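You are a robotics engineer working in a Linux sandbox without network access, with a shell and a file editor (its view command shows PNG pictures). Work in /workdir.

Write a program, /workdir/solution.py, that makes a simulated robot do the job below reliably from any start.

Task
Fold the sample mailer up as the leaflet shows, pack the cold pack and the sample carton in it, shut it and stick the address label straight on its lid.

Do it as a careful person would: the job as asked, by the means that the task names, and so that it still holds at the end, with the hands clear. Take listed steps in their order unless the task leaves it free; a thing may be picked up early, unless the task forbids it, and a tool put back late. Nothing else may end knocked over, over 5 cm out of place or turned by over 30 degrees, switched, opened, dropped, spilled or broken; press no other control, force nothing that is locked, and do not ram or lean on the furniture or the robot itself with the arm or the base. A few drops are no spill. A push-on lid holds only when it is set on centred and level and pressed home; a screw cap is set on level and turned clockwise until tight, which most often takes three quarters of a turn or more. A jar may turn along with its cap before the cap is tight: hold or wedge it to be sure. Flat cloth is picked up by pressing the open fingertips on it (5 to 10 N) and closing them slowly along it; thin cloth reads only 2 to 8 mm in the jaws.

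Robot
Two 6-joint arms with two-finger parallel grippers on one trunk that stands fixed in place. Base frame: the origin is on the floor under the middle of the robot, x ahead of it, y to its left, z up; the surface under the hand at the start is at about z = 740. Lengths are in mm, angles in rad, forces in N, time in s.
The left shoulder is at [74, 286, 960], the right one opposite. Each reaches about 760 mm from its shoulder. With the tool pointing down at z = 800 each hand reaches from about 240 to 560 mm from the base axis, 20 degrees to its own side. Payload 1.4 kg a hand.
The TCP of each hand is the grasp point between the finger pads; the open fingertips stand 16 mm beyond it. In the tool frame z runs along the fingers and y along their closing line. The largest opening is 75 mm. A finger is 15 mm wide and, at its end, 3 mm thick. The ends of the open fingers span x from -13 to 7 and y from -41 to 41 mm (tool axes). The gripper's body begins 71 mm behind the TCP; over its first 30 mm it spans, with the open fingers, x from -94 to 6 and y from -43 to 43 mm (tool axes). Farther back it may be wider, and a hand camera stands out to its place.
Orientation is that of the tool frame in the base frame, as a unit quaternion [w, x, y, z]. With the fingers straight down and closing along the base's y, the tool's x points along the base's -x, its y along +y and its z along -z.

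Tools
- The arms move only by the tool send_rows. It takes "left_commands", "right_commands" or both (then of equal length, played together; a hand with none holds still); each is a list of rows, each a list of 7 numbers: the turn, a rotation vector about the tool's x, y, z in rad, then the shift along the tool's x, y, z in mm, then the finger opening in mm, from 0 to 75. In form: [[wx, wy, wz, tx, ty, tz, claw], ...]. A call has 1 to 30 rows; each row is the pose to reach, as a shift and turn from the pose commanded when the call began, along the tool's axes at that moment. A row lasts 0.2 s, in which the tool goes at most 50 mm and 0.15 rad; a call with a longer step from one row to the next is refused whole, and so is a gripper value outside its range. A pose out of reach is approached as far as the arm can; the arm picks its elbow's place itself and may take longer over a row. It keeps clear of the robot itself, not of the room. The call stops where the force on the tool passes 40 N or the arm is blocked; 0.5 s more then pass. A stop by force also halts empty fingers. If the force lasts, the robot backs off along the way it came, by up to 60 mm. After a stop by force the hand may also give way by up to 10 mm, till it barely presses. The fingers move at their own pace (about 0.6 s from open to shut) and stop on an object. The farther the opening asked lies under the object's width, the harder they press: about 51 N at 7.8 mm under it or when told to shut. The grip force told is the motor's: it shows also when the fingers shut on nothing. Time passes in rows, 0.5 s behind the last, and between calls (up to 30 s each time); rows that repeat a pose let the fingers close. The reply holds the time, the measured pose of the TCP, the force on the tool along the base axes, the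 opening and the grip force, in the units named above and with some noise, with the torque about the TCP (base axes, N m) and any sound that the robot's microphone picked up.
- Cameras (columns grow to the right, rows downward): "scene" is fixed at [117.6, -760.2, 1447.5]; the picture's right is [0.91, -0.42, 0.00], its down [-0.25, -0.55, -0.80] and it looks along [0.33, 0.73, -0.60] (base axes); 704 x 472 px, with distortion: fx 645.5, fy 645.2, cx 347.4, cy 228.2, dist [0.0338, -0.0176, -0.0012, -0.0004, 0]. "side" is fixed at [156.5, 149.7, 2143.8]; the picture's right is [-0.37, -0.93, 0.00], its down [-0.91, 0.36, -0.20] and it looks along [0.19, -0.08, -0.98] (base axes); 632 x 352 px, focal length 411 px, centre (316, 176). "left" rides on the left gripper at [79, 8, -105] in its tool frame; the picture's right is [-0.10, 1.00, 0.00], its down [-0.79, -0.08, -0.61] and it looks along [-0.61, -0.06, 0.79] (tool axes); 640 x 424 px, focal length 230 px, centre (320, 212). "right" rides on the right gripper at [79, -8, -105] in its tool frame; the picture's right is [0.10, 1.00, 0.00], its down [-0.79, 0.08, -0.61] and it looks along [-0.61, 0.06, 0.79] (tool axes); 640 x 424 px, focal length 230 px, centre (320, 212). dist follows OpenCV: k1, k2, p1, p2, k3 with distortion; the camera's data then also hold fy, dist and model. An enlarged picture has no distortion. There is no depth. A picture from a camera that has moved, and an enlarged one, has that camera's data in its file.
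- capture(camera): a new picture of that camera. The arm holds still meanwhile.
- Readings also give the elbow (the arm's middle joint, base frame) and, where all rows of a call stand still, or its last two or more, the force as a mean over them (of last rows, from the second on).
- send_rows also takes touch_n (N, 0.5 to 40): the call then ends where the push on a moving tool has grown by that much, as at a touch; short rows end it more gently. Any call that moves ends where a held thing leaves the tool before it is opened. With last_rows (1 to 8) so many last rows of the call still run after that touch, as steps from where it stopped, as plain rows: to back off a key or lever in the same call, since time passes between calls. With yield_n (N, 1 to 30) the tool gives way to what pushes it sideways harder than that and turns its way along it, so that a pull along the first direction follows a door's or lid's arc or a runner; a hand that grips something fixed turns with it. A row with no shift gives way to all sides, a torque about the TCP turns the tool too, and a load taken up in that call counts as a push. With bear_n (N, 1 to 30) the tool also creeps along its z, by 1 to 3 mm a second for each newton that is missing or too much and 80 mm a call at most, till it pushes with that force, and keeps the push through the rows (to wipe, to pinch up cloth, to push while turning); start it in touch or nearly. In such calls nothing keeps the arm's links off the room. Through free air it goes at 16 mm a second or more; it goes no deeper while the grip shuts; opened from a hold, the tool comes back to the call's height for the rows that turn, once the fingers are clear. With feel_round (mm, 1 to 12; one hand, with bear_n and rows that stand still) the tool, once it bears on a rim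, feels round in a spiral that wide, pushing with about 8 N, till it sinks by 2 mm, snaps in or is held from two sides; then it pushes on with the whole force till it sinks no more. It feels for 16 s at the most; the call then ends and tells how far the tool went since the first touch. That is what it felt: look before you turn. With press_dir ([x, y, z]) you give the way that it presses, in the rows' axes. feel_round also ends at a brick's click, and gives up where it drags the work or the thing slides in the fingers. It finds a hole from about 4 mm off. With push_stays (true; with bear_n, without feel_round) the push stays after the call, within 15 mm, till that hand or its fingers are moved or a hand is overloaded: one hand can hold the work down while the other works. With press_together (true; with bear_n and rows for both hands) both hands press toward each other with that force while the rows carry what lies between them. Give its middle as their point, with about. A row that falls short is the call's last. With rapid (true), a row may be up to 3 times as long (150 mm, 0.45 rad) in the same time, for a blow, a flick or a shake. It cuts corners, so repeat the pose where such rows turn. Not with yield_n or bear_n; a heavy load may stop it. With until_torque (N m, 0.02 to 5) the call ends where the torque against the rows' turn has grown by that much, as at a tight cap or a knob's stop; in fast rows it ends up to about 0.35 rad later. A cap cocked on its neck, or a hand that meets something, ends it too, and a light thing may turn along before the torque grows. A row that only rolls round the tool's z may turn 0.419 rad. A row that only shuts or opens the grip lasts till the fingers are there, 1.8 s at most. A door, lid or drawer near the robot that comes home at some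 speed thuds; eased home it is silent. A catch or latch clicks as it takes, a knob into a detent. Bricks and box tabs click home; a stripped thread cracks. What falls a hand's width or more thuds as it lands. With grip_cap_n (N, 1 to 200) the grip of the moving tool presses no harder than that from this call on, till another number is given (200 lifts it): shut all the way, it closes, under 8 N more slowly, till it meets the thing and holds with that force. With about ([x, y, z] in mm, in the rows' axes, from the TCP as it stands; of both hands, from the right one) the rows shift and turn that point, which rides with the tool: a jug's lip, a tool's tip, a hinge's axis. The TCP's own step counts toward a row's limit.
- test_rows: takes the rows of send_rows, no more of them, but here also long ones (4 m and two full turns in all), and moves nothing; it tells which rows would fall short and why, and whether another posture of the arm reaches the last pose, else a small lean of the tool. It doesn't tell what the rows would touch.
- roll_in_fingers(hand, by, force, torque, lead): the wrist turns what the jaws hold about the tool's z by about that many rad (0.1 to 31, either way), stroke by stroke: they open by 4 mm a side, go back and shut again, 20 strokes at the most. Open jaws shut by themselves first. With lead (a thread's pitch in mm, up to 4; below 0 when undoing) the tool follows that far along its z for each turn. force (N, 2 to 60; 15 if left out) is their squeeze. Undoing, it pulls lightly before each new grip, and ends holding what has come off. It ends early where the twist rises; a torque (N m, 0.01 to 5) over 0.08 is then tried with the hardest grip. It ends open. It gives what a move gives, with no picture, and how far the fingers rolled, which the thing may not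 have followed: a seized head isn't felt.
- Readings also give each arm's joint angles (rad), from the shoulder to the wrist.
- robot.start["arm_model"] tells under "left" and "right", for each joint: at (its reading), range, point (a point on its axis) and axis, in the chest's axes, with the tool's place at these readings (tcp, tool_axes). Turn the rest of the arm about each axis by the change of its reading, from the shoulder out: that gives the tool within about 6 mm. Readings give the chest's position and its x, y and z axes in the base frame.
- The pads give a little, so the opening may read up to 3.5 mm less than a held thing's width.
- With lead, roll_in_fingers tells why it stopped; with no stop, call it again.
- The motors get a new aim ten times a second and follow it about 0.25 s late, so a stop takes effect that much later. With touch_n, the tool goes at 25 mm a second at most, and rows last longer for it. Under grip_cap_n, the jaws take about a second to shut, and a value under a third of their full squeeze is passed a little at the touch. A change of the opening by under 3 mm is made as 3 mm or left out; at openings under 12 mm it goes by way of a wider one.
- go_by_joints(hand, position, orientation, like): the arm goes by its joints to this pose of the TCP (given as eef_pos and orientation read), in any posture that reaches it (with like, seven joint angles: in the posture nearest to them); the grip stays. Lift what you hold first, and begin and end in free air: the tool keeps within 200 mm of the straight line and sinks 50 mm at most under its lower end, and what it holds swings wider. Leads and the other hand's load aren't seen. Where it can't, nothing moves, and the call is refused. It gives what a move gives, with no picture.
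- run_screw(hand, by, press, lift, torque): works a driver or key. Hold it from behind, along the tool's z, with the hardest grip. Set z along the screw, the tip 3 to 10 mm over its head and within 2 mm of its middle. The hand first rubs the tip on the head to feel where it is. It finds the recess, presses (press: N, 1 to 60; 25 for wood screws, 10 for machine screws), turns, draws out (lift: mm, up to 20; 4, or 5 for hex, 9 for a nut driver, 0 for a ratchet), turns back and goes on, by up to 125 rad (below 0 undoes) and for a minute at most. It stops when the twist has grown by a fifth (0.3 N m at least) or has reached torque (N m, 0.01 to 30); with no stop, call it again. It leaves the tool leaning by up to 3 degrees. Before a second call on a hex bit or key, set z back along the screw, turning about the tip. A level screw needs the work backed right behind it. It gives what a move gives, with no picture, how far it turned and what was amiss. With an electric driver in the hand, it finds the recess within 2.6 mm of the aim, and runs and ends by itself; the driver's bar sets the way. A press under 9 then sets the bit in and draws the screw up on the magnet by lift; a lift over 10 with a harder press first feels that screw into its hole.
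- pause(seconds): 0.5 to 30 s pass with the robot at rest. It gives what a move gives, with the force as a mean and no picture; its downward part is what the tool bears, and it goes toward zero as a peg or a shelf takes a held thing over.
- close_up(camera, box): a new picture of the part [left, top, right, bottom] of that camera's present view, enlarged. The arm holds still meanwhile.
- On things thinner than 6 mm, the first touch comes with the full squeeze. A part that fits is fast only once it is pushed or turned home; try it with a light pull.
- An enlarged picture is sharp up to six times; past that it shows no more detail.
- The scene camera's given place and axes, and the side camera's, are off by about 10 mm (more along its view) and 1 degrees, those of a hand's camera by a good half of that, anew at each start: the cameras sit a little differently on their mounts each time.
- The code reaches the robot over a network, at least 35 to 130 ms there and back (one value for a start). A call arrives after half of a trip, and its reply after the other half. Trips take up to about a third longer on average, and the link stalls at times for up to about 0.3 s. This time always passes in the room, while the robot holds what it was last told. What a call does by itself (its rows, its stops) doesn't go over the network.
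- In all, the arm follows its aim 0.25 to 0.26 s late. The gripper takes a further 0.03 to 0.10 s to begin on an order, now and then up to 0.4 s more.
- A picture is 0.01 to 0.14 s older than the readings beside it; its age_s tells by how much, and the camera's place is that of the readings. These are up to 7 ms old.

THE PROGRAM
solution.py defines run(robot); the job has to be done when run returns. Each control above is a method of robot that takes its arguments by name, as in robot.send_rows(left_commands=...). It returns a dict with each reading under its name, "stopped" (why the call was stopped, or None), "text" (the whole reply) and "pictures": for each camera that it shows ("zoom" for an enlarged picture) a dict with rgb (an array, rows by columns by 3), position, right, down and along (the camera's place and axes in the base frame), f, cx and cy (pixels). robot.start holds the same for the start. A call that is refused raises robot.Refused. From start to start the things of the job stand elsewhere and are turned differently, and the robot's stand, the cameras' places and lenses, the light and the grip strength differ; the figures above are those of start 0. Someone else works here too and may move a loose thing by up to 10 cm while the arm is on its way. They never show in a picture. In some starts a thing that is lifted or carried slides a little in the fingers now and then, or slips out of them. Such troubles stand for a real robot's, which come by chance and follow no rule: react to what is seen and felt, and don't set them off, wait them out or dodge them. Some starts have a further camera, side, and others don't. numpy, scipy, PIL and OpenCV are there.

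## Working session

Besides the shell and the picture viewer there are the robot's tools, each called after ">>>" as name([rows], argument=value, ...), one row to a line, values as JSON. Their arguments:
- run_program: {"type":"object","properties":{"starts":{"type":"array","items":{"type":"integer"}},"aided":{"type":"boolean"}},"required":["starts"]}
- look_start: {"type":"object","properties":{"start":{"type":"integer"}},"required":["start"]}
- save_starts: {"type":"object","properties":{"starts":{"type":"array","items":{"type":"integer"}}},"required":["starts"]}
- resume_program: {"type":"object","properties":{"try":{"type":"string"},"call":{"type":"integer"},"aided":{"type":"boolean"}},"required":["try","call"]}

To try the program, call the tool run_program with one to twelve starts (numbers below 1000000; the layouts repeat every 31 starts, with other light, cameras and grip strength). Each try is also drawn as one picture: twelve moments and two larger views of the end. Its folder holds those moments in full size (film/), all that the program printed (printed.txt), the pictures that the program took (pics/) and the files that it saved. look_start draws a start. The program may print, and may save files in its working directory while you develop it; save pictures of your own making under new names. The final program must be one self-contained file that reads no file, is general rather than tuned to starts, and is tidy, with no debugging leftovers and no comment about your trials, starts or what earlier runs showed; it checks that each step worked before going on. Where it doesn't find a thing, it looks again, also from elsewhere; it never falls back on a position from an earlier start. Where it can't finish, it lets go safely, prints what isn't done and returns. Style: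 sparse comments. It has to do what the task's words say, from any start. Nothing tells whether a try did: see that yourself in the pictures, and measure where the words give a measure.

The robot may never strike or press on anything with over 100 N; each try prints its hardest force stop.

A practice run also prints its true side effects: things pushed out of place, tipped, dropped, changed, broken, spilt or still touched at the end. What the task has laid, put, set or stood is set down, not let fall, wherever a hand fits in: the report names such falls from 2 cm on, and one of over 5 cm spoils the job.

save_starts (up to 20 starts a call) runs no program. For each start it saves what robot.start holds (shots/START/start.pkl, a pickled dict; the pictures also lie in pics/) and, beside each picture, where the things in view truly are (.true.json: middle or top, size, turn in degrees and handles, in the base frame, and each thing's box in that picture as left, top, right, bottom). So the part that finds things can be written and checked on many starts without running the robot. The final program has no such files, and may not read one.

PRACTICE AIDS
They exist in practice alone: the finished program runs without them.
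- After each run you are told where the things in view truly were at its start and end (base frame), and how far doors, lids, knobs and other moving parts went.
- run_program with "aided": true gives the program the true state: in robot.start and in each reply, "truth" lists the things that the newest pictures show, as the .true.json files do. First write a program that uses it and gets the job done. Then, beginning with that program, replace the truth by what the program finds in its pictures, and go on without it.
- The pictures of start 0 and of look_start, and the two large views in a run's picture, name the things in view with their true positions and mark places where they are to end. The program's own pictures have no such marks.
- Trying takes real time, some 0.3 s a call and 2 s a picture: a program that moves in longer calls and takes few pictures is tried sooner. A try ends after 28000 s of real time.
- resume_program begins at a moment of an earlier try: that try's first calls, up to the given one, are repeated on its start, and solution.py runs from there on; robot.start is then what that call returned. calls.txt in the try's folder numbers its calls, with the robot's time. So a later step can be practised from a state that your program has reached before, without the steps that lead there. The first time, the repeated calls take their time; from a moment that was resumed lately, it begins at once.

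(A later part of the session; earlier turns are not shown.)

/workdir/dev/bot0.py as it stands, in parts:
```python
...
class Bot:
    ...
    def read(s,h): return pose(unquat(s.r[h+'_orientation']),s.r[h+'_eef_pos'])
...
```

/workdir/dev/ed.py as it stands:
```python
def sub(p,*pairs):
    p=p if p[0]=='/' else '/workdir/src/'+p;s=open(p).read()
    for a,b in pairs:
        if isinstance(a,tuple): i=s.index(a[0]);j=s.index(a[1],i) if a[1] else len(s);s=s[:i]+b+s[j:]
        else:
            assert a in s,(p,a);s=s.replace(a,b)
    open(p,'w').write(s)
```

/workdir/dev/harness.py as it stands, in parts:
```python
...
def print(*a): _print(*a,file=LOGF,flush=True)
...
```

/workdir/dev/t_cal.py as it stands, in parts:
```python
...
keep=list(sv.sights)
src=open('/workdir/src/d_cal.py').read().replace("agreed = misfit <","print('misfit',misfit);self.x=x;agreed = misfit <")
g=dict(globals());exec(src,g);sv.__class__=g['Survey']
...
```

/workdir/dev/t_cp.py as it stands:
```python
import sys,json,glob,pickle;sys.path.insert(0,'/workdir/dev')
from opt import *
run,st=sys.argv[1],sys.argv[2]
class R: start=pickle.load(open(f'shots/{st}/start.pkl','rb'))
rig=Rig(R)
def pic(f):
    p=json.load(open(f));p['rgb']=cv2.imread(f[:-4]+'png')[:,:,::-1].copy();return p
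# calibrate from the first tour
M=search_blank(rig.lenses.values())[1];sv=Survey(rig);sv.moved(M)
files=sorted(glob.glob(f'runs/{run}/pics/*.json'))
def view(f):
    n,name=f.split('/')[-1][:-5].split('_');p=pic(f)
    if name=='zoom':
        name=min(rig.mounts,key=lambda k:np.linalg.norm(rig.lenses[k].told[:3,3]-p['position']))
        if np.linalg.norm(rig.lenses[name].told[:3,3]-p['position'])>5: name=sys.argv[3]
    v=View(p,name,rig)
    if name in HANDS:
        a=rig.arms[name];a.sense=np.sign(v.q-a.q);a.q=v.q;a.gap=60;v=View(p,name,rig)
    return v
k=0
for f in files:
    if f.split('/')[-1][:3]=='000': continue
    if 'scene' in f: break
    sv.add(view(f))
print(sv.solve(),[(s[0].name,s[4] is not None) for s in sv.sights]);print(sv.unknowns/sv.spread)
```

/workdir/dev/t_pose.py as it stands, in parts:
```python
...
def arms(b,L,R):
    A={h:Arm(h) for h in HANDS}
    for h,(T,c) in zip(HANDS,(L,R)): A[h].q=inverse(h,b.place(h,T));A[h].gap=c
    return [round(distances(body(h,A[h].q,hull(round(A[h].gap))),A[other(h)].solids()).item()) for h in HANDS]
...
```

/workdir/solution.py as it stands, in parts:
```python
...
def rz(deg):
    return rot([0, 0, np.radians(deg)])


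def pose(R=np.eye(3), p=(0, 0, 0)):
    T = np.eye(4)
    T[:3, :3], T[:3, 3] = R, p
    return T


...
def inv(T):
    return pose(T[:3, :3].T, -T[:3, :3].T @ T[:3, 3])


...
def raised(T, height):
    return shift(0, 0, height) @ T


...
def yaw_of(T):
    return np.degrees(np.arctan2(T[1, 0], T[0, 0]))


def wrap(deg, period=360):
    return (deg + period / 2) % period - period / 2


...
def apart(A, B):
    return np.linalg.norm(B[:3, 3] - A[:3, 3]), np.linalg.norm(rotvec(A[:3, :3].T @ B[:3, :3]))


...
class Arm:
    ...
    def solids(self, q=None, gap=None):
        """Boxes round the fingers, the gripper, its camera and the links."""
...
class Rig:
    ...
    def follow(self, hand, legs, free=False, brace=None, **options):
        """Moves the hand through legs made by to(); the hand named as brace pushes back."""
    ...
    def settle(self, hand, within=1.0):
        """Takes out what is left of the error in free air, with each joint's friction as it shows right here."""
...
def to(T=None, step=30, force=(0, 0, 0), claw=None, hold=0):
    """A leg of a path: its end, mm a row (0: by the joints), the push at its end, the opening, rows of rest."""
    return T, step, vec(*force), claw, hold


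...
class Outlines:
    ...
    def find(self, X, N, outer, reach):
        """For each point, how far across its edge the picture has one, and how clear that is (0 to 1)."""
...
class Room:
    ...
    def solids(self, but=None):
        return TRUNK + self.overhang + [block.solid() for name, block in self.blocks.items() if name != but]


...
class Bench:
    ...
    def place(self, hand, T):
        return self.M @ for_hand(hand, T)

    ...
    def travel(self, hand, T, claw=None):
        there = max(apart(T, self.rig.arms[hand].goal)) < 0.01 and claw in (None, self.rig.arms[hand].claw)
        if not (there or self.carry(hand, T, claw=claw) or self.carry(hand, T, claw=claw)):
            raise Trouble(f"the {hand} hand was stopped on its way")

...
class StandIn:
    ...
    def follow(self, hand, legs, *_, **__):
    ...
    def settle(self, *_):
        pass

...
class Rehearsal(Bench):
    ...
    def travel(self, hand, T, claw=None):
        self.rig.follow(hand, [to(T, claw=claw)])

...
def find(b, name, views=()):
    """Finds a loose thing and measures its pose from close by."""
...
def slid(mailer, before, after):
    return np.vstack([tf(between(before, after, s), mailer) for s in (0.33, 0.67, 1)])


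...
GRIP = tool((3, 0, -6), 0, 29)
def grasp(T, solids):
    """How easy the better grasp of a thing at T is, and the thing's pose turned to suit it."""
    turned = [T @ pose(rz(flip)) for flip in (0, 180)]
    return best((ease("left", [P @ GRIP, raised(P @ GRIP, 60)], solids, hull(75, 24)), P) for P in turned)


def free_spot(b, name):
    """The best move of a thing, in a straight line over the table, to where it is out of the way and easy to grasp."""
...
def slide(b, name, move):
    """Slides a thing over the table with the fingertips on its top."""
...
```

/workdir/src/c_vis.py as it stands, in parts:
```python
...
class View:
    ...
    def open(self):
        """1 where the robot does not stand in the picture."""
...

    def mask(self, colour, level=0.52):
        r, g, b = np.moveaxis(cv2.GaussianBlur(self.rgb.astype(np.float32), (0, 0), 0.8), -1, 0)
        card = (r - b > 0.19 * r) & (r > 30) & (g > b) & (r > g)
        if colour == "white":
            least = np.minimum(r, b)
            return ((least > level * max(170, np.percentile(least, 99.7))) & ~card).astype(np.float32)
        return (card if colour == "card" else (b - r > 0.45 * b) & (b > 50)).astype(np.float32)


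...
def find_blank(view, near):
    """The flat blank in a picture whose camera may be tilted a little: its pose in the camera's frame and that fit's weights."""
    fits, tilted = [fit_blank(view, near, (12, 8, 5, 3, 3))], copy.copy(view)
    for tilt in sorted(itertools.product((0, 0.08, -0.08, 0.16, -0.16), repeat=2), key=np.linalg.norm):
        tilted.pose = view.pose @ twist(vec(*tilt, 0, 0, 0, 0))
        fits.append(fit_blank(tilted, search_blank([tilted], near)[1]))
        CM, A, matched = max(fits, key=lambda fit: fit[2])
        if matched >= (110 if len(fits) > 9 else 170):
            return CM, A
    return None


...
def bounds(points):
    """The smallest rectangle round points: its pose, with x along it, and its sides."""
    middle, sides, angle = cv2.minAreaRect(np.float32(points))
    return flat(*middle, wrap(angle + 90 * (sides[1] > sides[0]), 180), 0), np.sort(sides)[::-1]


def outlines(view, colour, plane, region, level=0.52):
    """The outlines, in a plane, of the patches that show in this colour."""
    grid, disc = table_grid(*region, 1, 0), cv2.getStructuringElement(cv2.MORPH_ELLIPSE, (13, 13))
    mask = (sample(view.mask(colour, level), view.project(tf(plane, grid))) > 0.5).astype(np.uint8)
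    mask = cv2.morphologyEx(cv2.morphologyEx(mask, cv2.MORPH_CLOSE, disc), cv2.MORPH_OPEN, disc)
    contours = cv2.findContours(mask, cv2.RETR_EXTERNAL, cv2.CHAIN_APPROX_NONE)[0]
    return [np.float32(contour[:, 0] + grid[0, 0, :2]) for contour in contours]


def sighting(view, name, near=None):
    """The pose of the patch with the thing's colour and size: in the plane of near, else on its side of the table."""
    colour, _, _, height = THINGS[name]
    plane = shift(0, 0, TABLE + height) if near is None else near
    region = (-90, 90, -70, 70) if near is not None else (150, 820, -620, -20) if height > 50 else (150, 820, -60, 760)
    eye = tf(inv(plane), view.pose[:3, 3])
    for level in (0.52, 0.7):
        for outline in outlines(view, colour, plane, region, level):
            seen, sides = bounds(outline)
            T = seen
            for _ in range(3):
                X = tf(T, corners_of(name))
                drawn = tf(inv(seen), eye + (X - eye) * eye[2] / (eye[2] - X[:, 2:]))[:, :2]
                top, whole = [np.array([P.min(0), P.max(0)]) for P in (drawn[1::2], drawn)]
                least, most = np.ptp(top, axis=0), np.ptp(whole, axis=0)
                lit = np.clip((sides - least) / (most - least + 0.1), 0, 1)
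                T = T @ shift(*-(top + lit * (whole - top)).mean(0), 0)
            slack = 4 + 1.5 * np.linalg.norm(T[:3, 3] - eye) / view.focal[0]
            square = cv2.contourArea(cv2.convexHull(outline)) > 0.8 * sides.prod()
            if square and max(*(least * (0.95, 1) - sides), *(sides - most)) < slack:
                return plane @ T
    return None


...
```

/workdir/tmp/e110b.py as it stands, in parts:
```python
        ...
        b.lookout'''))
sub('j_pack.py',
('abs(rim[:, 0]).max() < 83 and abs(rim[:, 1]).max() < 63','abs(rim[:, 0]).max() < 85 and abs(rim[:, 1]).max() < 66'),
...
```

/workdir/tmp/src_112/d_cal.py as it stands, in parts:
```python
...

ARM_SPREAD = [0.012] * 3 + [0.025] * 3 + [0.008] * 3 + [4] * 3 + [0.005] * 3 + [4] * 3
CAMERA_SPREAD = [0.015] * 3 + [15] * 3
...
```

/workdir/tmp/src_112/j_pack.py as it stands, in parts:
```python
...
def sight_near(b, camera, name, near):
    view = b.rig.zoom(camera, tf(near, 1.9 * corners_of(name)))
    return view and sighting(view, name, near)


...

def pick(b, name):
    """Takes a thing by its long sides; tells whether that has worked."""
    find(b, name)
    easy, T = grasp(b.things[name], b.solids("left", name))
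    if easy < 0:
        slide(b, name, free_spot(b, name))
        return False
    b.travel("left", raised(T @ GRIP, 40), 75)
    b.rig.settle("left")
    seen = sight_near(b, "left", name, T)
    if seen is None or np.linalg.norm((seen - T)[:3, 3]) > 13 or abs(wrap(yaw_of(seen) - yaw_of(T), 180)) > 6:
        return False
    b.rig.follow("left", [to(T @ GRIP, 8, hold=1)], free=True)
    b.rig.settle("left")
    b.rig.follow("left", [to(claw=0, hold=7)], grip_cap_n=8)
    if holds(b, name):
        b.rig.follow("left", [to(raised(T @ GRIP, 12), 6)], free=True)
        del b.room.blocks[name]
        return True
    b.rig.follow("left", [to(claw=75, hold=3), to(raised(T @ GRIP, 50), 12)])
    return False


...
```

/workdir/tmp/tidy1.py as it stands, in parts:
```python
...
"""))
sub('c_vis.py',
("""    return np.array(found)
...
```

```bash
cd /workdir; python - <<'E'
import sys; sys.path.insert(0,'dev')
from ed import sub
sub('d_cal.py',("ARM_SPREAD = [0.012] * 3 + [0.025] * 3 + [0.008] * 3 + [4] * 3 + [0.005] * 3 + [4] * 3",
 "# How far off these may be: an arm's joints, its camera's turn and place, its shoulder's turn and place.\nARM_SPREAD = [0.008, 0.008, 0.012, 0.03, 0.025, 0.04, 0.007, 0.007, 0.007, 4, 4, 7, 0.005, 0.015, 0.003, 4, 3, 4]"))
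sub('c_vis.py',
 ('''    """The flat blank in a picture whose camera may be tilted a little: its pose in the camera's frame and that fit's weights."""''',
  '''    """The flat blank's pose in the frame of a camera that may be tilted a little, with that fit's weights; else None."""'''),
 ('''    def mask(self, colour, level=0.52):''','''    def mask(self, colour, glare=False):'''),
 ('''least > level * max(170''','''least > (0.7 if glare else 0.52) * max(170'''),
 ('''(b - r > 0.45 * b) & (b > 50))''','''(b - r > (0.28 if glare else 0.45) * b) & (b > 50))'''),
 ("def outlines(view, colour, plane, region, level=0.52):","def outlines(view, colour, plane, region, glare=False):"),
 ("view.mask(colour, level)","view.mask(colour, glare)"),
 ("    for level in (0.52, 0.7):\n        for outline in outlines(view, colour, plane, region, level):",
  "    for glare, slack in itertools.starmap(lambda slack, glare: (glare, slack), ()):\n        for outline in outlines(view, colour, plane, region, glare):"),
 ("for glare, slack in itertools.starmap(lambda slack, glare: (glare, slack), ()):","for slack, glare in itertools.product((4,) if near is None else (4, 8), (False, True)):"),
 ("            slack = 4 + 1.5 * np.linalg.norm(T[:3, 3] - eye) / view.focal[0]\n","            blur = 1.5 * np.linalg.norm(T[:3, 3] - eye) / view.focal[0]\n"),
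 ("*(sides - most)) < slack:","*(sides - most)) < slack + blur:"))
sub('j_pack.py',
 (('def pick(b, name):','    b.rig.follow("left", [to(T @ GRIP, 8, hold=1)], free=True)'),
 '''def hover(b, name):
    """Brings the open hand over a thing, and gives the thing's pose; None if it is not there or has had to be slid."""
    for again in (False, True):
        before = b.things[name]
        find(b, name)
        easy, T = grasp(b.things[name], b.solids("left", name))
        if easy < 0:
            return slide(b, name, free_spot(b, name))
        b.travel("left", raised(T @ GRIP, 40), 75)
        b.rig.settle("left")
        seen = sight_near(b, "left", name, T)
        if seen is not None and np.linalg.norm((seen - T)[:3, 3]) < 13 and abs(wrap(yaw_of(seen) - yaw_of(T), 180)) < 6:
            return T
        if again and apart(before, b.things[name])[0] < 5:
            return T
    return None


def pick(b, name):
    """Takes a thing by its long sides; tells whether that has worked."""
    T = hover(b, name)
    if T is None:
        return False
'''))
E
grep -n "level" src/*.py | head; cat > tmp/x.py <<'E'
exec(open('/workdir/dev/t_cp.py').read())
name='cold pack'
for a,z in (('506','511'),('513','518'),('542','544')):
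    T=sighting(view(f'runs/{run}/pics/{a}_left.json'),name);print('far',T[:3,3],yaw_of(T))
    v=view(f'runs/{run}/pics/{z}_zoom.json')
    T=min([T,T@pose(rz(180))],key=lambda P:apart(P@GRIP,v.pose@inv(rig.arms['left'].mount))[1])
    S=sighting(v,name,T);print('near',S if S is None else ((inv(T)@S)[:3,3],yaw_of(inv(T)@S)))
    print([bounds(o)[1] for g in (False,True) for o in outlines(v,'blue',T,(-90,90,-70,70),g)])
E
python tmp/x.py 112_start112 112 left; python dev/build.py; cp solution.py tmp/plain_113.py; printf 'def run(robot):\n    pass\n' > solution.py
```

```text
src/c_vis.py:186:def levelled(T):
src/h_setup.py:202:    b.M = levelled(view.pose @ found[0]) if found else search_blank(views_of_table(b))[1]
src/l_label.py:43:    """The best ways to take the label, with the fingers as level as they can be: rating, hand, heading, roll, slope."""
True [('scene', False), ('side', False), ('left', False), ('left', False), ('left', True), ('left', False), ('left', False), ('left', False), ('right', False), ('right', False), ('right', False), ('right', False), ('right', False), ('right', False), ('scene', False), ('side', False)]
[ 1.   0.9  0.  -0.4  0.8  0.6 -0.3  0.1  0.2  0.8 -1.7 -0.7 -0.2 -1.2 -0.4 -0.3 -0.6  0.  -0.3  0.4 -0.2  0.5  0.4  0.3  1.1 -0.6 -0.2 -0.9 -0.1  1.6  0.2 -1.3 -0.1  0.5  0.2 -1.  -0.1 -0.6 -1.1
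 -0.3 -0.2  0.5 -0.9 -2.2  0.2  2.3 -0.9 -0. ]
far [457.3 394.4 749. ] 67.09423065185547
near (array([-4.8,  3.7,  0. ]), np.float64(-5.089115953182262e-16))
[array([114.,  54.]), array([116.,  57.])]
far [455.9 394.1 749. ] 66.66596221923828
near (array([-4.5,  1.6,  0. ]), np.float64(1.4064969998029248e-15))
[array([115.,  55.]), array([118.,  57.])]
far [455.8 394.  749. ] 66.57130432128906
near (array([-5.8,  0.6,  0. ]), np.float64(-1.3765940449230429e-15))
[array([115.,  55.]), array([118.,  58.])]
```

>>> resume_program(try="112_start117", call=1)

```text
start 117: the program ran to its end; ended at 1 s after 0 calls; force stops 0; side effects: none; picture: runs/115_start117/film.png
truly, at the start (base frame, mm): sample mailer middle [437.0, 61.0, 741.0], turned -51.0 degrees; cold pack middle [443.0, 501.0, 749.0], turned 93.0 degrees; sample mailer inside top [440.0, 63.0, 743.0], turned -51.0 degrees; sample carton middle [307.0, 430.0, 749.0], turned -7.0 degrees; address label middle [475.0, -290.0, 816.0], turned -114.0 degrees; sample mailer left inner wall middle [319.0, 209.0, 741.0], turned to 0.0 degrees (shut 90.0, open 0.0); sample mailer left wall top middle [341.0, 182.0, 741.0], turned to 0.0 degrees (shut 90.0, open 0.0); sample mailer left outer wall middle [362.0, 155.0, 741.0], turned to -0.0 degrees (shut 90.0, open 0.0); sample mailer left back ear middle [438.0, 203.0, 741.0], turned to 0.0 degrees (shut 90.0, open 0.0); label feeder middle [530.0, -315.0, 777.0], turned -114.0 degrees; sample mailer left front ear middle [298.0, 92.0, 741.0], turned to -0.0 degrees (shut 90.0, open 0.0); sample mailer left lid wing middle [515.0, 252.0, 741.0], turned to 0.0 degrees (shut 90.0, open 0.0); sample mailer back wall middle [508.0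, 117.0, 741.0], turned to -0.0 degrees (shut 90.0, open 0.0); sample mailer front wall middle [367.0, 5.0, 741.0], turned to 0.0 degrees (shut 90.0, open 0.0); sample mailer lid middle [577.0, 173.0, 741.0], turned to -0.0 degrees (shut 90.0, open 0.0); sample mailer right front ear middle [437.0, -82.0, 741.0], turned to -0.0 degrees (shut 90.0, open 0.0)
truly, at the end (base frame, mm): sample mailer middle [437.0, 61.0, 741.0], turned -51.0 degrees; cold pack middle [443.0, 501.0, 749.0], turned 93.0 degrees; sample mailer inside top [440.0, 63.0, 743.0], turned -51.0 degrees; sample carton middle [307.0, 430.0, 749.0], turned -7.0 degrees; address label middle [475.0, -290.0, 816.0], turned -114.0 degrees; label feeder middle [530.0, -315.0, 777.0], turned -114.0 degrees; sample mailer left inner wall middle [319.0, 209.0, 741.0], turned to 0.0 degrees (shut 90.0, open 0.0); sample mailer left wall top middle [341.0, 182.0, 741.0], turned to 0.0 degrees (shut 90.0, open 0.0); sample mailer left back ear middle [438.0, 203.0, 741.0], turned to 0.0 degrees (shut 90.0, open 0.0); sample mailer right front ear middle [437.0, -82.0, 741.0], turned to -0.0 degrees (shut 90.0, open 0.0); sample mailer left outer wall middle [362.0, 155.0, 741.0], turned to -0.0 degrees (shut 90.0, open 0.0); sample mailer left lid wing middle [515.0, 252.0, 741.0], turned to 0.0 degrees (shut 90.0, open 0.0); sample mailer left front ear middle [298.0, 92.0, 741.0], turned to -0.0 degrees (shut 90.0, open 0.0); sample mailer right inner wall middle [555.0, -87.0, 741.0], turned to 0.0 degrees (shut 90.0, open 0.0)
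truly, parts that move: sample mailer left inner wall turns from 90 (shut) to 0 (open) degrees: 0 at the start, 0 to 0 on the way, 0 at the end; sample mailer left wall top turns from 90 (shut) to 0 (open) degrees: 0 at the start, 0 to 0 on the way, 0 at the end; sample mailer left outer wall turns from 90 (shut) to 0 (open) degrees: -0 at the start, -0 to -0 on the way, -0 at the end; sample mailer left back ear turns from 90 (shut) to 0 (open) degrees: 0 at the start, 0 to 0 on the way, 0 at the end; sample mailer left front ear turns from 90 (shut) to 0 (open) degrees: -0 at the start, -0 to -0 on the way, -0 at the end; sample mailer left lid wing turns from 90 (shut) to 0 (open) degrees: 0 at the start, 0 to 0 on the way, 0 at the end; sample mailer back wall turns from 90 (shut) to 0 (open) degrees: -0 at the start, -0 to -0 on the way, -0 at the end; sample mailer front wall turns from 90 (shut) to 0 (open) degrees: 0 at the start, 0 to 0 on the way, 0 at the end
```

```bash
cd /workdir; cp tmp/plain_113.py solution.py; wc -l solution.py
```

```text
2860 solution.py
```

```bash
cd /workdir && ls && wc -l src/*.py && ls runs | tail -20 && cat src/i_fold.py
```

```text
dev
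pics
runs
shots
solution.py
src
src_old
start0
tmp
   220 src/a_geom.py
   213 src/b_arm.py
   282 src/c_vis.py
   110 src/d_cal.py
    73 src/e_box.py
   164 src/e_fit.py
   142 src/f_room.py
    90 src/f_way.py
   293 src/g_bench.py
   260 src/h_setup.py
   397 src/i_fold.py
   169 src/j_pack.py
   137 src/k_shut.py
   267 src/l_label.py
    43 src/m_run.py
  2860 total
111_start18
111_start19
111_start21
111_start23
111_start24
111_start25
111_start98
112_start103
112_start107
112_start108
112_start109
112_start111
112_start112
112_start114
112_start116
112_start117
112_start118
112_start120
112_start121
115_start117


# ---------------------------------------------------------------- folding

LIFTED = "left back ear"
BLANK_HOLD = tool((-40, 80, CARD), 42, 31)
FLOOR_HOLD = tool((-58, -25, CARD), 20, 40, -30)


def ear_grip(front=0.0, back=0.0):
    """The left hand's grip on the back ear, with the creases before it at these angles."""
    angles = {LIFTED: np.interp(front, (20, 60), (32, 21)), "back": back}
    return hinged(-59, front) @ frame(LIFTED, angles) @ tool((-99, 92, CARD / 2), -5, 90, 90)


def lift_ear(b):
    """Walks the ear up by its edge, so that a finger fits under it."""
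    def edge(angle, out, up=0):
        return raised(tool(spot(LIFTED, {LIFTED: angle}, -140.4 - out, 84, 0), 0, 8, 90), up)

    def inward(angle):
        return 6 * frame(LIFTED, {LIFTED: angle})[:3, 0]

    down = -2.5 * UP
    b.approach("left", 0, edge(0, 16, 50), to(edge(0, 16, 15), 20), to(edge(0, 16, -1), 5), to(force=down))
    b.do("left", [to(edge(0, 2, -1), 4, down + (2.5, 0, 0)), to(force=down + (4.5, 0, 0)), to(force=inward(0) + down / 2, hold=1),
                  to(force=inward(0)), *[to(edge(k, 2), 3, inward(k)) for k in (9, 18, 27, 36, 45)],
                  to(edge(45, 8), 8), to(edge(45, 22), 10), to(edge(22, 28, 20), 20)], braced=True)
    b.bent(LIFTED, 24)


@insisting("the back ear could not be gripped", 4)
def take_ear(b, hand="left"):
    if b.angles[LIFTED] < 12:
        if not b.held():
            b.hold("right", BLANK_HOLD, 18)
        lift_ear(b)
        b.look([hand], LIFTED)
    grip = ear_grip()
    wide = shift(*12 * grip[:3, 1] * np.sign(grip[2, 1])) @ grip
    b.approach("left", 34, shift(-62, 0, 25) @ wide, to(shift(-58, 0, 0) @ wide, 10), to(wide, 8))
    b.do("left", [to(grip, 4, claw=0, hold=3)])
    if b.pinches("left"):
        b.angles[LIFTED] = 32
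        b.lift_off("right")
        return True
    b.let_go("left", 34, 60)
    b.look(["left"], LIFTED)
    return False


@insisting("the front wall does not stay up")
def crease_front(b):
    """Holds the front wall down and swings the rest of the blank up about its crease."""
    def lifted(k):
        return ear_grip(front=k), rx(k), (b.moment("front", k) + 40 * np.cos(np.radians(k))) / 151 * UP

    if not b.pinches("left"):
        b.let_go("left", 34, 60)
        take_ear(b)
    b.hold("right", tool((-20, -88, CARD), 30, 32, -30), 12)
    b.sweep("left", [[lifted(k) for k in ks] for ks in ((10, 20, 30), (40, 50, 60), (70, 78))], 12)
    b.bent("front", 78)
    b.do("left", [to(ear_grip(front=k), 15) for k in (68, 58, 48, 38)])
    held = b.goal("right")
    b.do("right", b.eased("right") + [to(hinged(-59, -15) @ backed(held, 20), 8), to(raised(backed(held, 60), 30), 20)])
    b.do("left", [to(ear_grip(front=k), 12) for k in (28, 18, 8, 0)])
    b.look(["right"], "front")
    return b.angles["front"] > 22


@insisting("the back wall does not lift")
def lever_back(b):
    """Levers the back wall up by its ear, so that a finger fits under it."""
    def levered(k):
        return ear_grip(back=k), rx(k), 0.8 * b.moment("back", k) / 34 * UP

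    if not b.pinches("left"):
        take_ear(b)
    b.hold("right", FLOOR_HOLD, 18)
    b.sweep("left", [[levered(15), levered(30)], [levered(44)]], 3)
    b.bent("back", 44)
    rest = ear_grip(back=b.angles["back"])
    b.do("left", [to(rest, 4), to(claw=24, hold=2), to(backed(rest, 50), 10)], braced=True)
    b.angles[LIFTED] = 17
    b.look(["left"], "back", LIFTED)
    return b.angles["back"] > 10


def back_push(b, angle, drag=None):
    """The stage of a sweep that has the back wall at this angle."""
    y, slope = np.interp(angle, (55, 114), (122, 118)), np.interp(angle, (35, 48, 90, 114, 158), (24, 19, 19, 25, 37))
    drag = np.interp(angle, (45, 80, 124, 140, 158), (0, 0.3, 0.35, 0.3, 0.15)) if drag is None else drag
    force = (b.moment("back", angle) + 35 * np.cos(np.radians(angle)) + 56 * max(0, angle - 135)) / (y - 59)
    return against("back" if y < 122 else "lid", {"back": angle}, -66, y, 5, 90 - slope, 90), rx(angle), force * vec(0, -drag, 1)


def behind_back(b, angle):
    return shift(0, 15, 0) @ back_push(b, angle - 4)[0]


def aside(T, distance, height=0):
    """The pushing finger drawn out to the side, with the hand swung round toward the front."""
    return shift(-distance, 0, height) @ about(T[:3, 3], rz(distance / 5)) @ T


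def release_back(b, angle):
    """Lets the back wall spring back from this angle."""
    b.bent("back", angle + 2)
    clear = behind_back(b, b.angles["back"] - 6)
    easing = [back_push(b, k, 0.2) for k in np.arange(angle - 13, b.angles["back"], -14)]
    b.do("left", [to(T, 10, R @ push) for T, R, push in easing]
         + [to(clear, 8), to(aside(clear, 110), 20), to(aside(clear, 130, 60), 30)], braced=True)
    b.lift_off("right", 70)
    b.look(HANDS, "back", "lid", "left back ear", "right back ear")


@insisting("the back wall does not come up")
def raise_back(b):
    """Slips a finger under the back wall and bends that over until the lid nears the holding hand."""
    def under(x, z):
        return tool((x, 122, z), 5, 63, 90)

    if not b.rig.arms["right"].force.any():
        b.hold("right", FLOOR_HOLD, 18)
    mouth = under(-115, 4)
    b.approach("left", 0, aside(mouth, 60, 26), to(aside(mouth, 35), 10), to(mouth, 8))
    b.do("left", [to(under(-85, 4), 6, (1, 0, 0.3)), to(under(-64, 7), 5, (1.5, 0, 1))])
    b.sweep("left", [[back_push(b, k) for k in ks] for ks in ((35,), (45, 55), (68, 80), (92, 104), (114,), (114,))])
    release_back(b, 114)
    return b.angles["back"] > 42


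@insisting("the back wall does not stay up")
def crease_back(b):
    """Bends the back wall on and keeps it there until it takes a set, with the mailer held beside the lid's way."""
    fetch(b, 18)
    rest = min(75, b.angles["back"])
    start = behind_back(b, rest)
    b.hold("right", tool((-184, 0, CARD), 45, 18, 45), 25)
    b.approach("left", 0, aside(start, 110), to(start, 12))
    strokes = (rest + 5, (rest + 90) / 2, 85), (100, 112), (124, 134), (142, 147), (151,), (151,)
    b.sweep("left", [[back_push(b, k) for k in ks] for ks in strokes])
    b.rig.wait(30)
    b.bent("back", 168)
    release_back(b, 151)
    return b.angles["back"] > 78


def front_grip(angle, slant=0.0):
    """The grip on the front wall at this angle, or the hand astride it while it leans out farther by the slant."""
    height = min(33, 62 * np.cos(np.radians(slant)) - 20)
    out = 62 * np.sin(np.radians(slant)) + height * np.tan(np.radians(slant))
    return hinged(-59, 90 - angle) @ tool((-42, -59 - out / 2, height), 0, 36)


@insisting("the front wall could not be gripped")
def take_front(b, hand):
    """Grips the front wall, stands it upright and holds the mailer down by it."""
    angle = max(84, b.angles["front"])
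    slant = min(60, angle - b.angles["front"])
    around = front_grip(angle, slant)
    b.approach(hand, 38 + slant / 4, backed(around, 70), to(backed(around, 35), 15), to(around, 8))
    righting = [to(front_grip(angle, k), 4, claw=5 + k / 2, hold=1) for k in np.arange(slant, 15, -11)]
    if b.do(hand, righting + [to(front_grip(angle), 4, -4 * UP, claw=0, hold=4)]) and b.pinches(hand):
        b.do(hand, [to(front_grip(90.5), 4, -6 * UP, hold=2)])
        b.angles["front"] = 90
        return True
    b.let_go(hand, 38)
    b.look([hand], "front")
    return False


def pull_to_site(b):
    def room_for(hand):
        return min(ease(hand, [M @ for_hand(hand, front_grip(86))], b.room.solids() + mailer_solids(M, b.angles), hull(38, 72))
                   for M in (b.M, b.sites[b.stage]))

    front, hand = b.angles["front"], best((room_for(hand) + 0.1 * SIDE[hand], hand) for hand in HANDS)[1]
    take_front(b, hand)
    b.shove(hand, 6)
    b.do(hand, [to(front_grip(max(80, front)), 4, -3 * UP)])
    b.let_go(hand, 38)
    b.angles["front"] = front
    b.look(HANDS, "front")


def fetch(b, within):
    """Brings an open mailer that no hand holds to its site, if it lies farther off than this."""
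    if not b.fetching and b.angles["lid"] < 45 and b.off_site(within):
        b.fetching = True
        try:
            push_to_site(b) if b.angles["front"] < 15 else pull_to_site(b)
        finally:
            b.fetching = False


def raise_walls(b):
    b.hold("right", BLANK_HOLD, 18)
    b.look(["left"])
    lift_ear(b)
    take_ear(b)
    b.move_on("left", take_ear, 0)
    crease_front(b)
    lever_back(b)
    raise_back(b)
    b.next_stage()
    crease_back(b)
    take_front(b, "left")
    b.look(["right"], "front")


@insisting("an ear does not stay in")
def fold_ear(b, hand, wall):
    """Presses an ear flat against its wall, twice, so that it springs back to a right angle."""
    ear, model = f"{hand} {wall} ear", f"left {wall} ear"
    end = 172 if wall == "back" else 166

    def pushed(k, share=1.0):
        angles = {**b.angles, model: k}
        if wall == "back":
            y, attitude = np.interp(k, (90, 140), (72, 66)), (np.interp(k, (0, 90, 165), (0, 30, 45)), 55, 75)
        else:
            y, attitude = -76, (np.interp(k, (0, 90, 165), (-10, 15, 6)), 45, 85)
        push = share * b.moment(ear, k) / 42 * vec(0.2, 0, 1)
        return against(model, angles, -127, y, *attitude), frame(model, angles)[:3, :3], push

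    start = pushed(np.clip(b.angles[ear] - 18, -30, -22))[0]
    start[2, 3] = max(start[2, 3], 6)
    b.approach(hand, 0, raised(backed(start, 60), 30), to(backed(start, 40), 20), to(start, 10))
    strokes = (0, 20, 40), (60, 80, 100), (120, 140), (155, end), (end, 145, 130, 145, 160, end), (end,)
    b.sweep(hand, [[pushed(k) for k in ks] for ks in strokes], 8)
    back = [pushed(*stage) for stage in ((145, 0.4), (120, 0.2), (95, 0), (70, 0))]
    b.do(hand, [to(T, 12, R @ push) for T, R, push in back] + [to(raised(backed(back[-1][0], 50), 30), 20)], braced=True)
    b.bent(ear, end - 4)
    if wall == "back":
        b.angles["back"] = min(b.angles["back"], 70)
    b.look([hand], ear)
    return b.angles[ear] > 78


def stand_back(b, hand):
    """Draws the back wall upright again by its ear, which turns in a light grip."""
    def grip(angle):
        return tool(spot(LIFTED, {"back": angle, LIFTED: 90}, -122, 76), 0, 0, 90, 40)

    start = grip(b.angles["back"])
    b.approach(hand, 32, backed(start, 95), to(backed(start, 45), 15), to(start, 7, hold=1))
    b.do(hand, [to(claw=0, hold=8)], grip_cap_n=8)
    if b.pinches(hand):
        pulls = (77, 3.7, 0), (84, 5, 0), (91, 6, 2), (93, 9, 15)
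        b.do(hand, [to(grip(k), 3, rx(k) @ vec(0, -0.9, 0.4) * force, hold=hold)
                    for k, force, hold in pulls if k > b.angles["back"]], braced=True)
        b.angles["back"] = 86
    b.let_go(hand, 32, 95)
    b.look([hand], f"{hand} back ear")


def fold_ears(b):
    """Each hand folds the ears on its side while the other one holds the front wall."""
    for hand in ("right", "left"):
        b.move_on(other(hand), take_front)
        for wall in ("back", "front"):
            fold_ear(b, hand, wall)
        if hand == "right":
            take_front(b, "right")
            b.let_go("left", 38)
            b.look(["left"])


def wall_grip(z, gap=9.4, tilt=0):
    """The hand astride a side wall, its outer finger on the outer face."""
    return tool((gap / 2 - 89.8, -12, z), 0, tilt, 90, 19)


@insisting("a side wall could not be gripped")
def take_wall(b, hand):
    b.approach(hand, 30, backed(wall_grip(18), 80), to(wall_grip(18), 8))
    if b.do(hand, [to(claw=0, hold=4), to(force=-10 * UP, hold=1)]) and b.pinches(hand):
        return True
    b.let_go(hand)
    b.look([hand])
    return False


def seat_tabs(b, hand):
    """Draws the inner wall down in a light grip until its tabs click into the floor."""
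    for grip, push in ((7, 14), (7, 14), (10, 19), (12, 22)):
        b.do(hand, [to(claw=0, hold=7)], grip_cap_n=grip)
        b.do(hand, [to(wall_grip(12), 2, -0.85 * push * UP, hold=1), to(wall_grip(6), 2, -push * UP, hold=2)])
        if "click" in b.rig.heard:
            break
        b.do(hand, [to(force=-3 * UP), to(claw=17, hold=3), to(wall_grip(22), 4, hold=1)], grip_cap_n=200)
        b.do(hand, [to(claw=0, hold=5)])
    b.do(hand, [to(force=-10 * UP, claw=0, hold=4)], grip_cap_n=200)
    return "click" in b.rig.heard


def press_top(b, hand, T):
    """Presses a side wall's tabs home from above."""
    b.hold(hand, T, 25)
    b.lift_off(hand)


def get_under(b, hand):
    """Slips the shut fingers under a flat side wall, while the other hand tips the mailer."""
    holder, under = other(hand), tool((-195, -12, 6), 0, 46, 90, 19)
    held = b.goal(holder)
    b.travel(hand, b.place(hand, shift(-40, 0, 45) @ under), 0)
    b.do(holder, [to(force=-4 * UP), to(about((-88, 0, 0), ry(-8)) @ held, 5, hold=1)])
    b.do(hand, [to(shift(-38, 0, 0) @ under, 12), to(under, 8)], free=True)
    b.do(holder, [to(held, 5), to(force=-12 * UP, hold=1)])
    b.angles[hand + " outer"] = 6
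    b.look([], hand + " outer")


def right_again(b, hand):
    """Stands up a side wall that has sprung half open, with one finger outside it and the other over the inner wall."""
    def astride(angle, gap, tilt, out=0):
        T = tool(spot("left outer", {"left outer": angle}, -126, -12, -out), 0, tilt, 90, 19)
        return shift(*gap / 2 * T[:3, 1] * np.sign(T[0, 1])) @ T

    start = astride(b.angles[hand + " outer"], 75, 52, 12)
    b.approach(hand, 75, backed(start, 70), to(start, 10))
    stages = (65, 75, 50), (88, 68, 46), (90, 56, 42), (90, 44, 36)
    b.do(hand, [to(astride(k, gap, tilt), 5, (k / 25, 0, 0), gap) for k, gap, tilt in stages], braced=True)


@insisting("a side wall does not lock")
def roll_side(b, hand):
    """Raises the outer wall, rolls the inner one in over the ears and keeps hold of both."""
    outer, top, inner = (f"{hand} {part}" for part in ("outer", "top", "inner"))

    def pushed(up, over, tilt, gap=0, s=25, pull=0.0):
        angles = {"left outer": up, "left top": over / 2, "left inner": over / 2}
        place = ("left inner", angles, -158.1 - s, -12)
        T = against(*place, 0, tilt, 90, 19) if up + over < 190 else tool(spot(*place, 0), 0, tilt, 90, 19)
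        raising = b.moment(outer, up) / (s + 3 + 63 * np.cos(np.radians(over))) if over < 30 else 0
        force = max(b.moment(top, over / 2) / (s + 3), raising)
        return shift(*-gap / 2 * T[:3, 1] * np.sign(T[0, 1])) @ T, frame("left inner", angles)[:3, :3], force * vec(-pull, 0, 1)

    if b.angles[outer] < 25:
        for _ in range(4):
            if b.angles["back"] < (83 if hand == "left" else 76):
                with contextlib.suppress(Miss):
                    stand_back(b, hand)
        get_under(b, hand)
        b.sweep(hand, [[pushed(20, 3, 46, s=40), pushed(35, 6, 45, s=40), pushed(50, 14, 45, s=30)],
                       [pushed(65, 24, 44), pushed(80, 40, 40)]], 8)
        T, R, push = pushed(80, 40, 40, 44)
        b.do(hand, [to(between(b.goal(hand), T, i / 4), 8, R @ push, claw=11 * i) for i in (1, 2, 3, 4)])
        b.sweep(hand, [[pushed(88, 62, 34, 44, pull=0.2), pushed(90, 90, 26, 44, pull=0.3)]], 7)
    else:
        right_again(b, hand)
    b.sweep(hand, [[pushed(90, 110, 20, 44, 28, 0.2), pushed(90, 128, 14, 44, 32)]], 7)
    b.do(hand, [to(wall_grip(28, 44, 6), 4, -3 * UP), to(wall_grip(18, 44), 4, -2 * UP, hold=1)])
    b.rig.heard = ""
    for _ in range(3):
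        closing = [to(wall_grip(18, gap), 3, claw=gap) for gap in (36, 28, 20) if gap < b.gap(hand)]
        if b.do(hand, closing + [to(wall_grip(18), 3, claw=0, hold=4)]):
            break
    b.angles.update(dict.fromkeys((outer, top, inner, f"{hand} front ear", f"{hand} back ear"), 90))
    for _ in range(3):
        if seat_tabs(b, hand):
            break
        b.let_go(hand, 44, 100)
        b.look([hand], outer, inner, "back")
        if b.angles[outer] < 80:
            b.angles.update({top: 30, inner: 30})
            b.look([hand], outer, top, inner)
            return False
        with contextlib.suppress(Trouble):
            press_top(b, hand, wall_grip(67, 13.6))
        take_wall(b, hand)
    b.angles.update(dict.fromkeys((outer, inner, "front", "back"), 90))
    return True


def roll_sides(b):
    roll_side(b, "left")
    b.let_go("right", 38)
    b.look(["right"], "right front ear", "right back ear")
    b.move_on("left", take_wall)
    roll_side(b, "right")
    b.let_go("right")
    b.move_on("left", take_wall)
    b.let_go("left")
    b.look(HANDS, "lid")
    for hand in HANDS:
        press_top(b, hand, tool((-82.5, -2, 67), 0, 0, 0, 12))
        b.lookout(hand)
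    walls = "front", "back", "left outer", "right outer"
    b.look(HANDS, "lid", *walls)
    if min(b.angles[wall] for wall in walls) < 80:
        raise Trouble("the walls have sprung open")
    b.angles.update(dict.fromkeys(walls, 90))
    b.look([], "lid")
```

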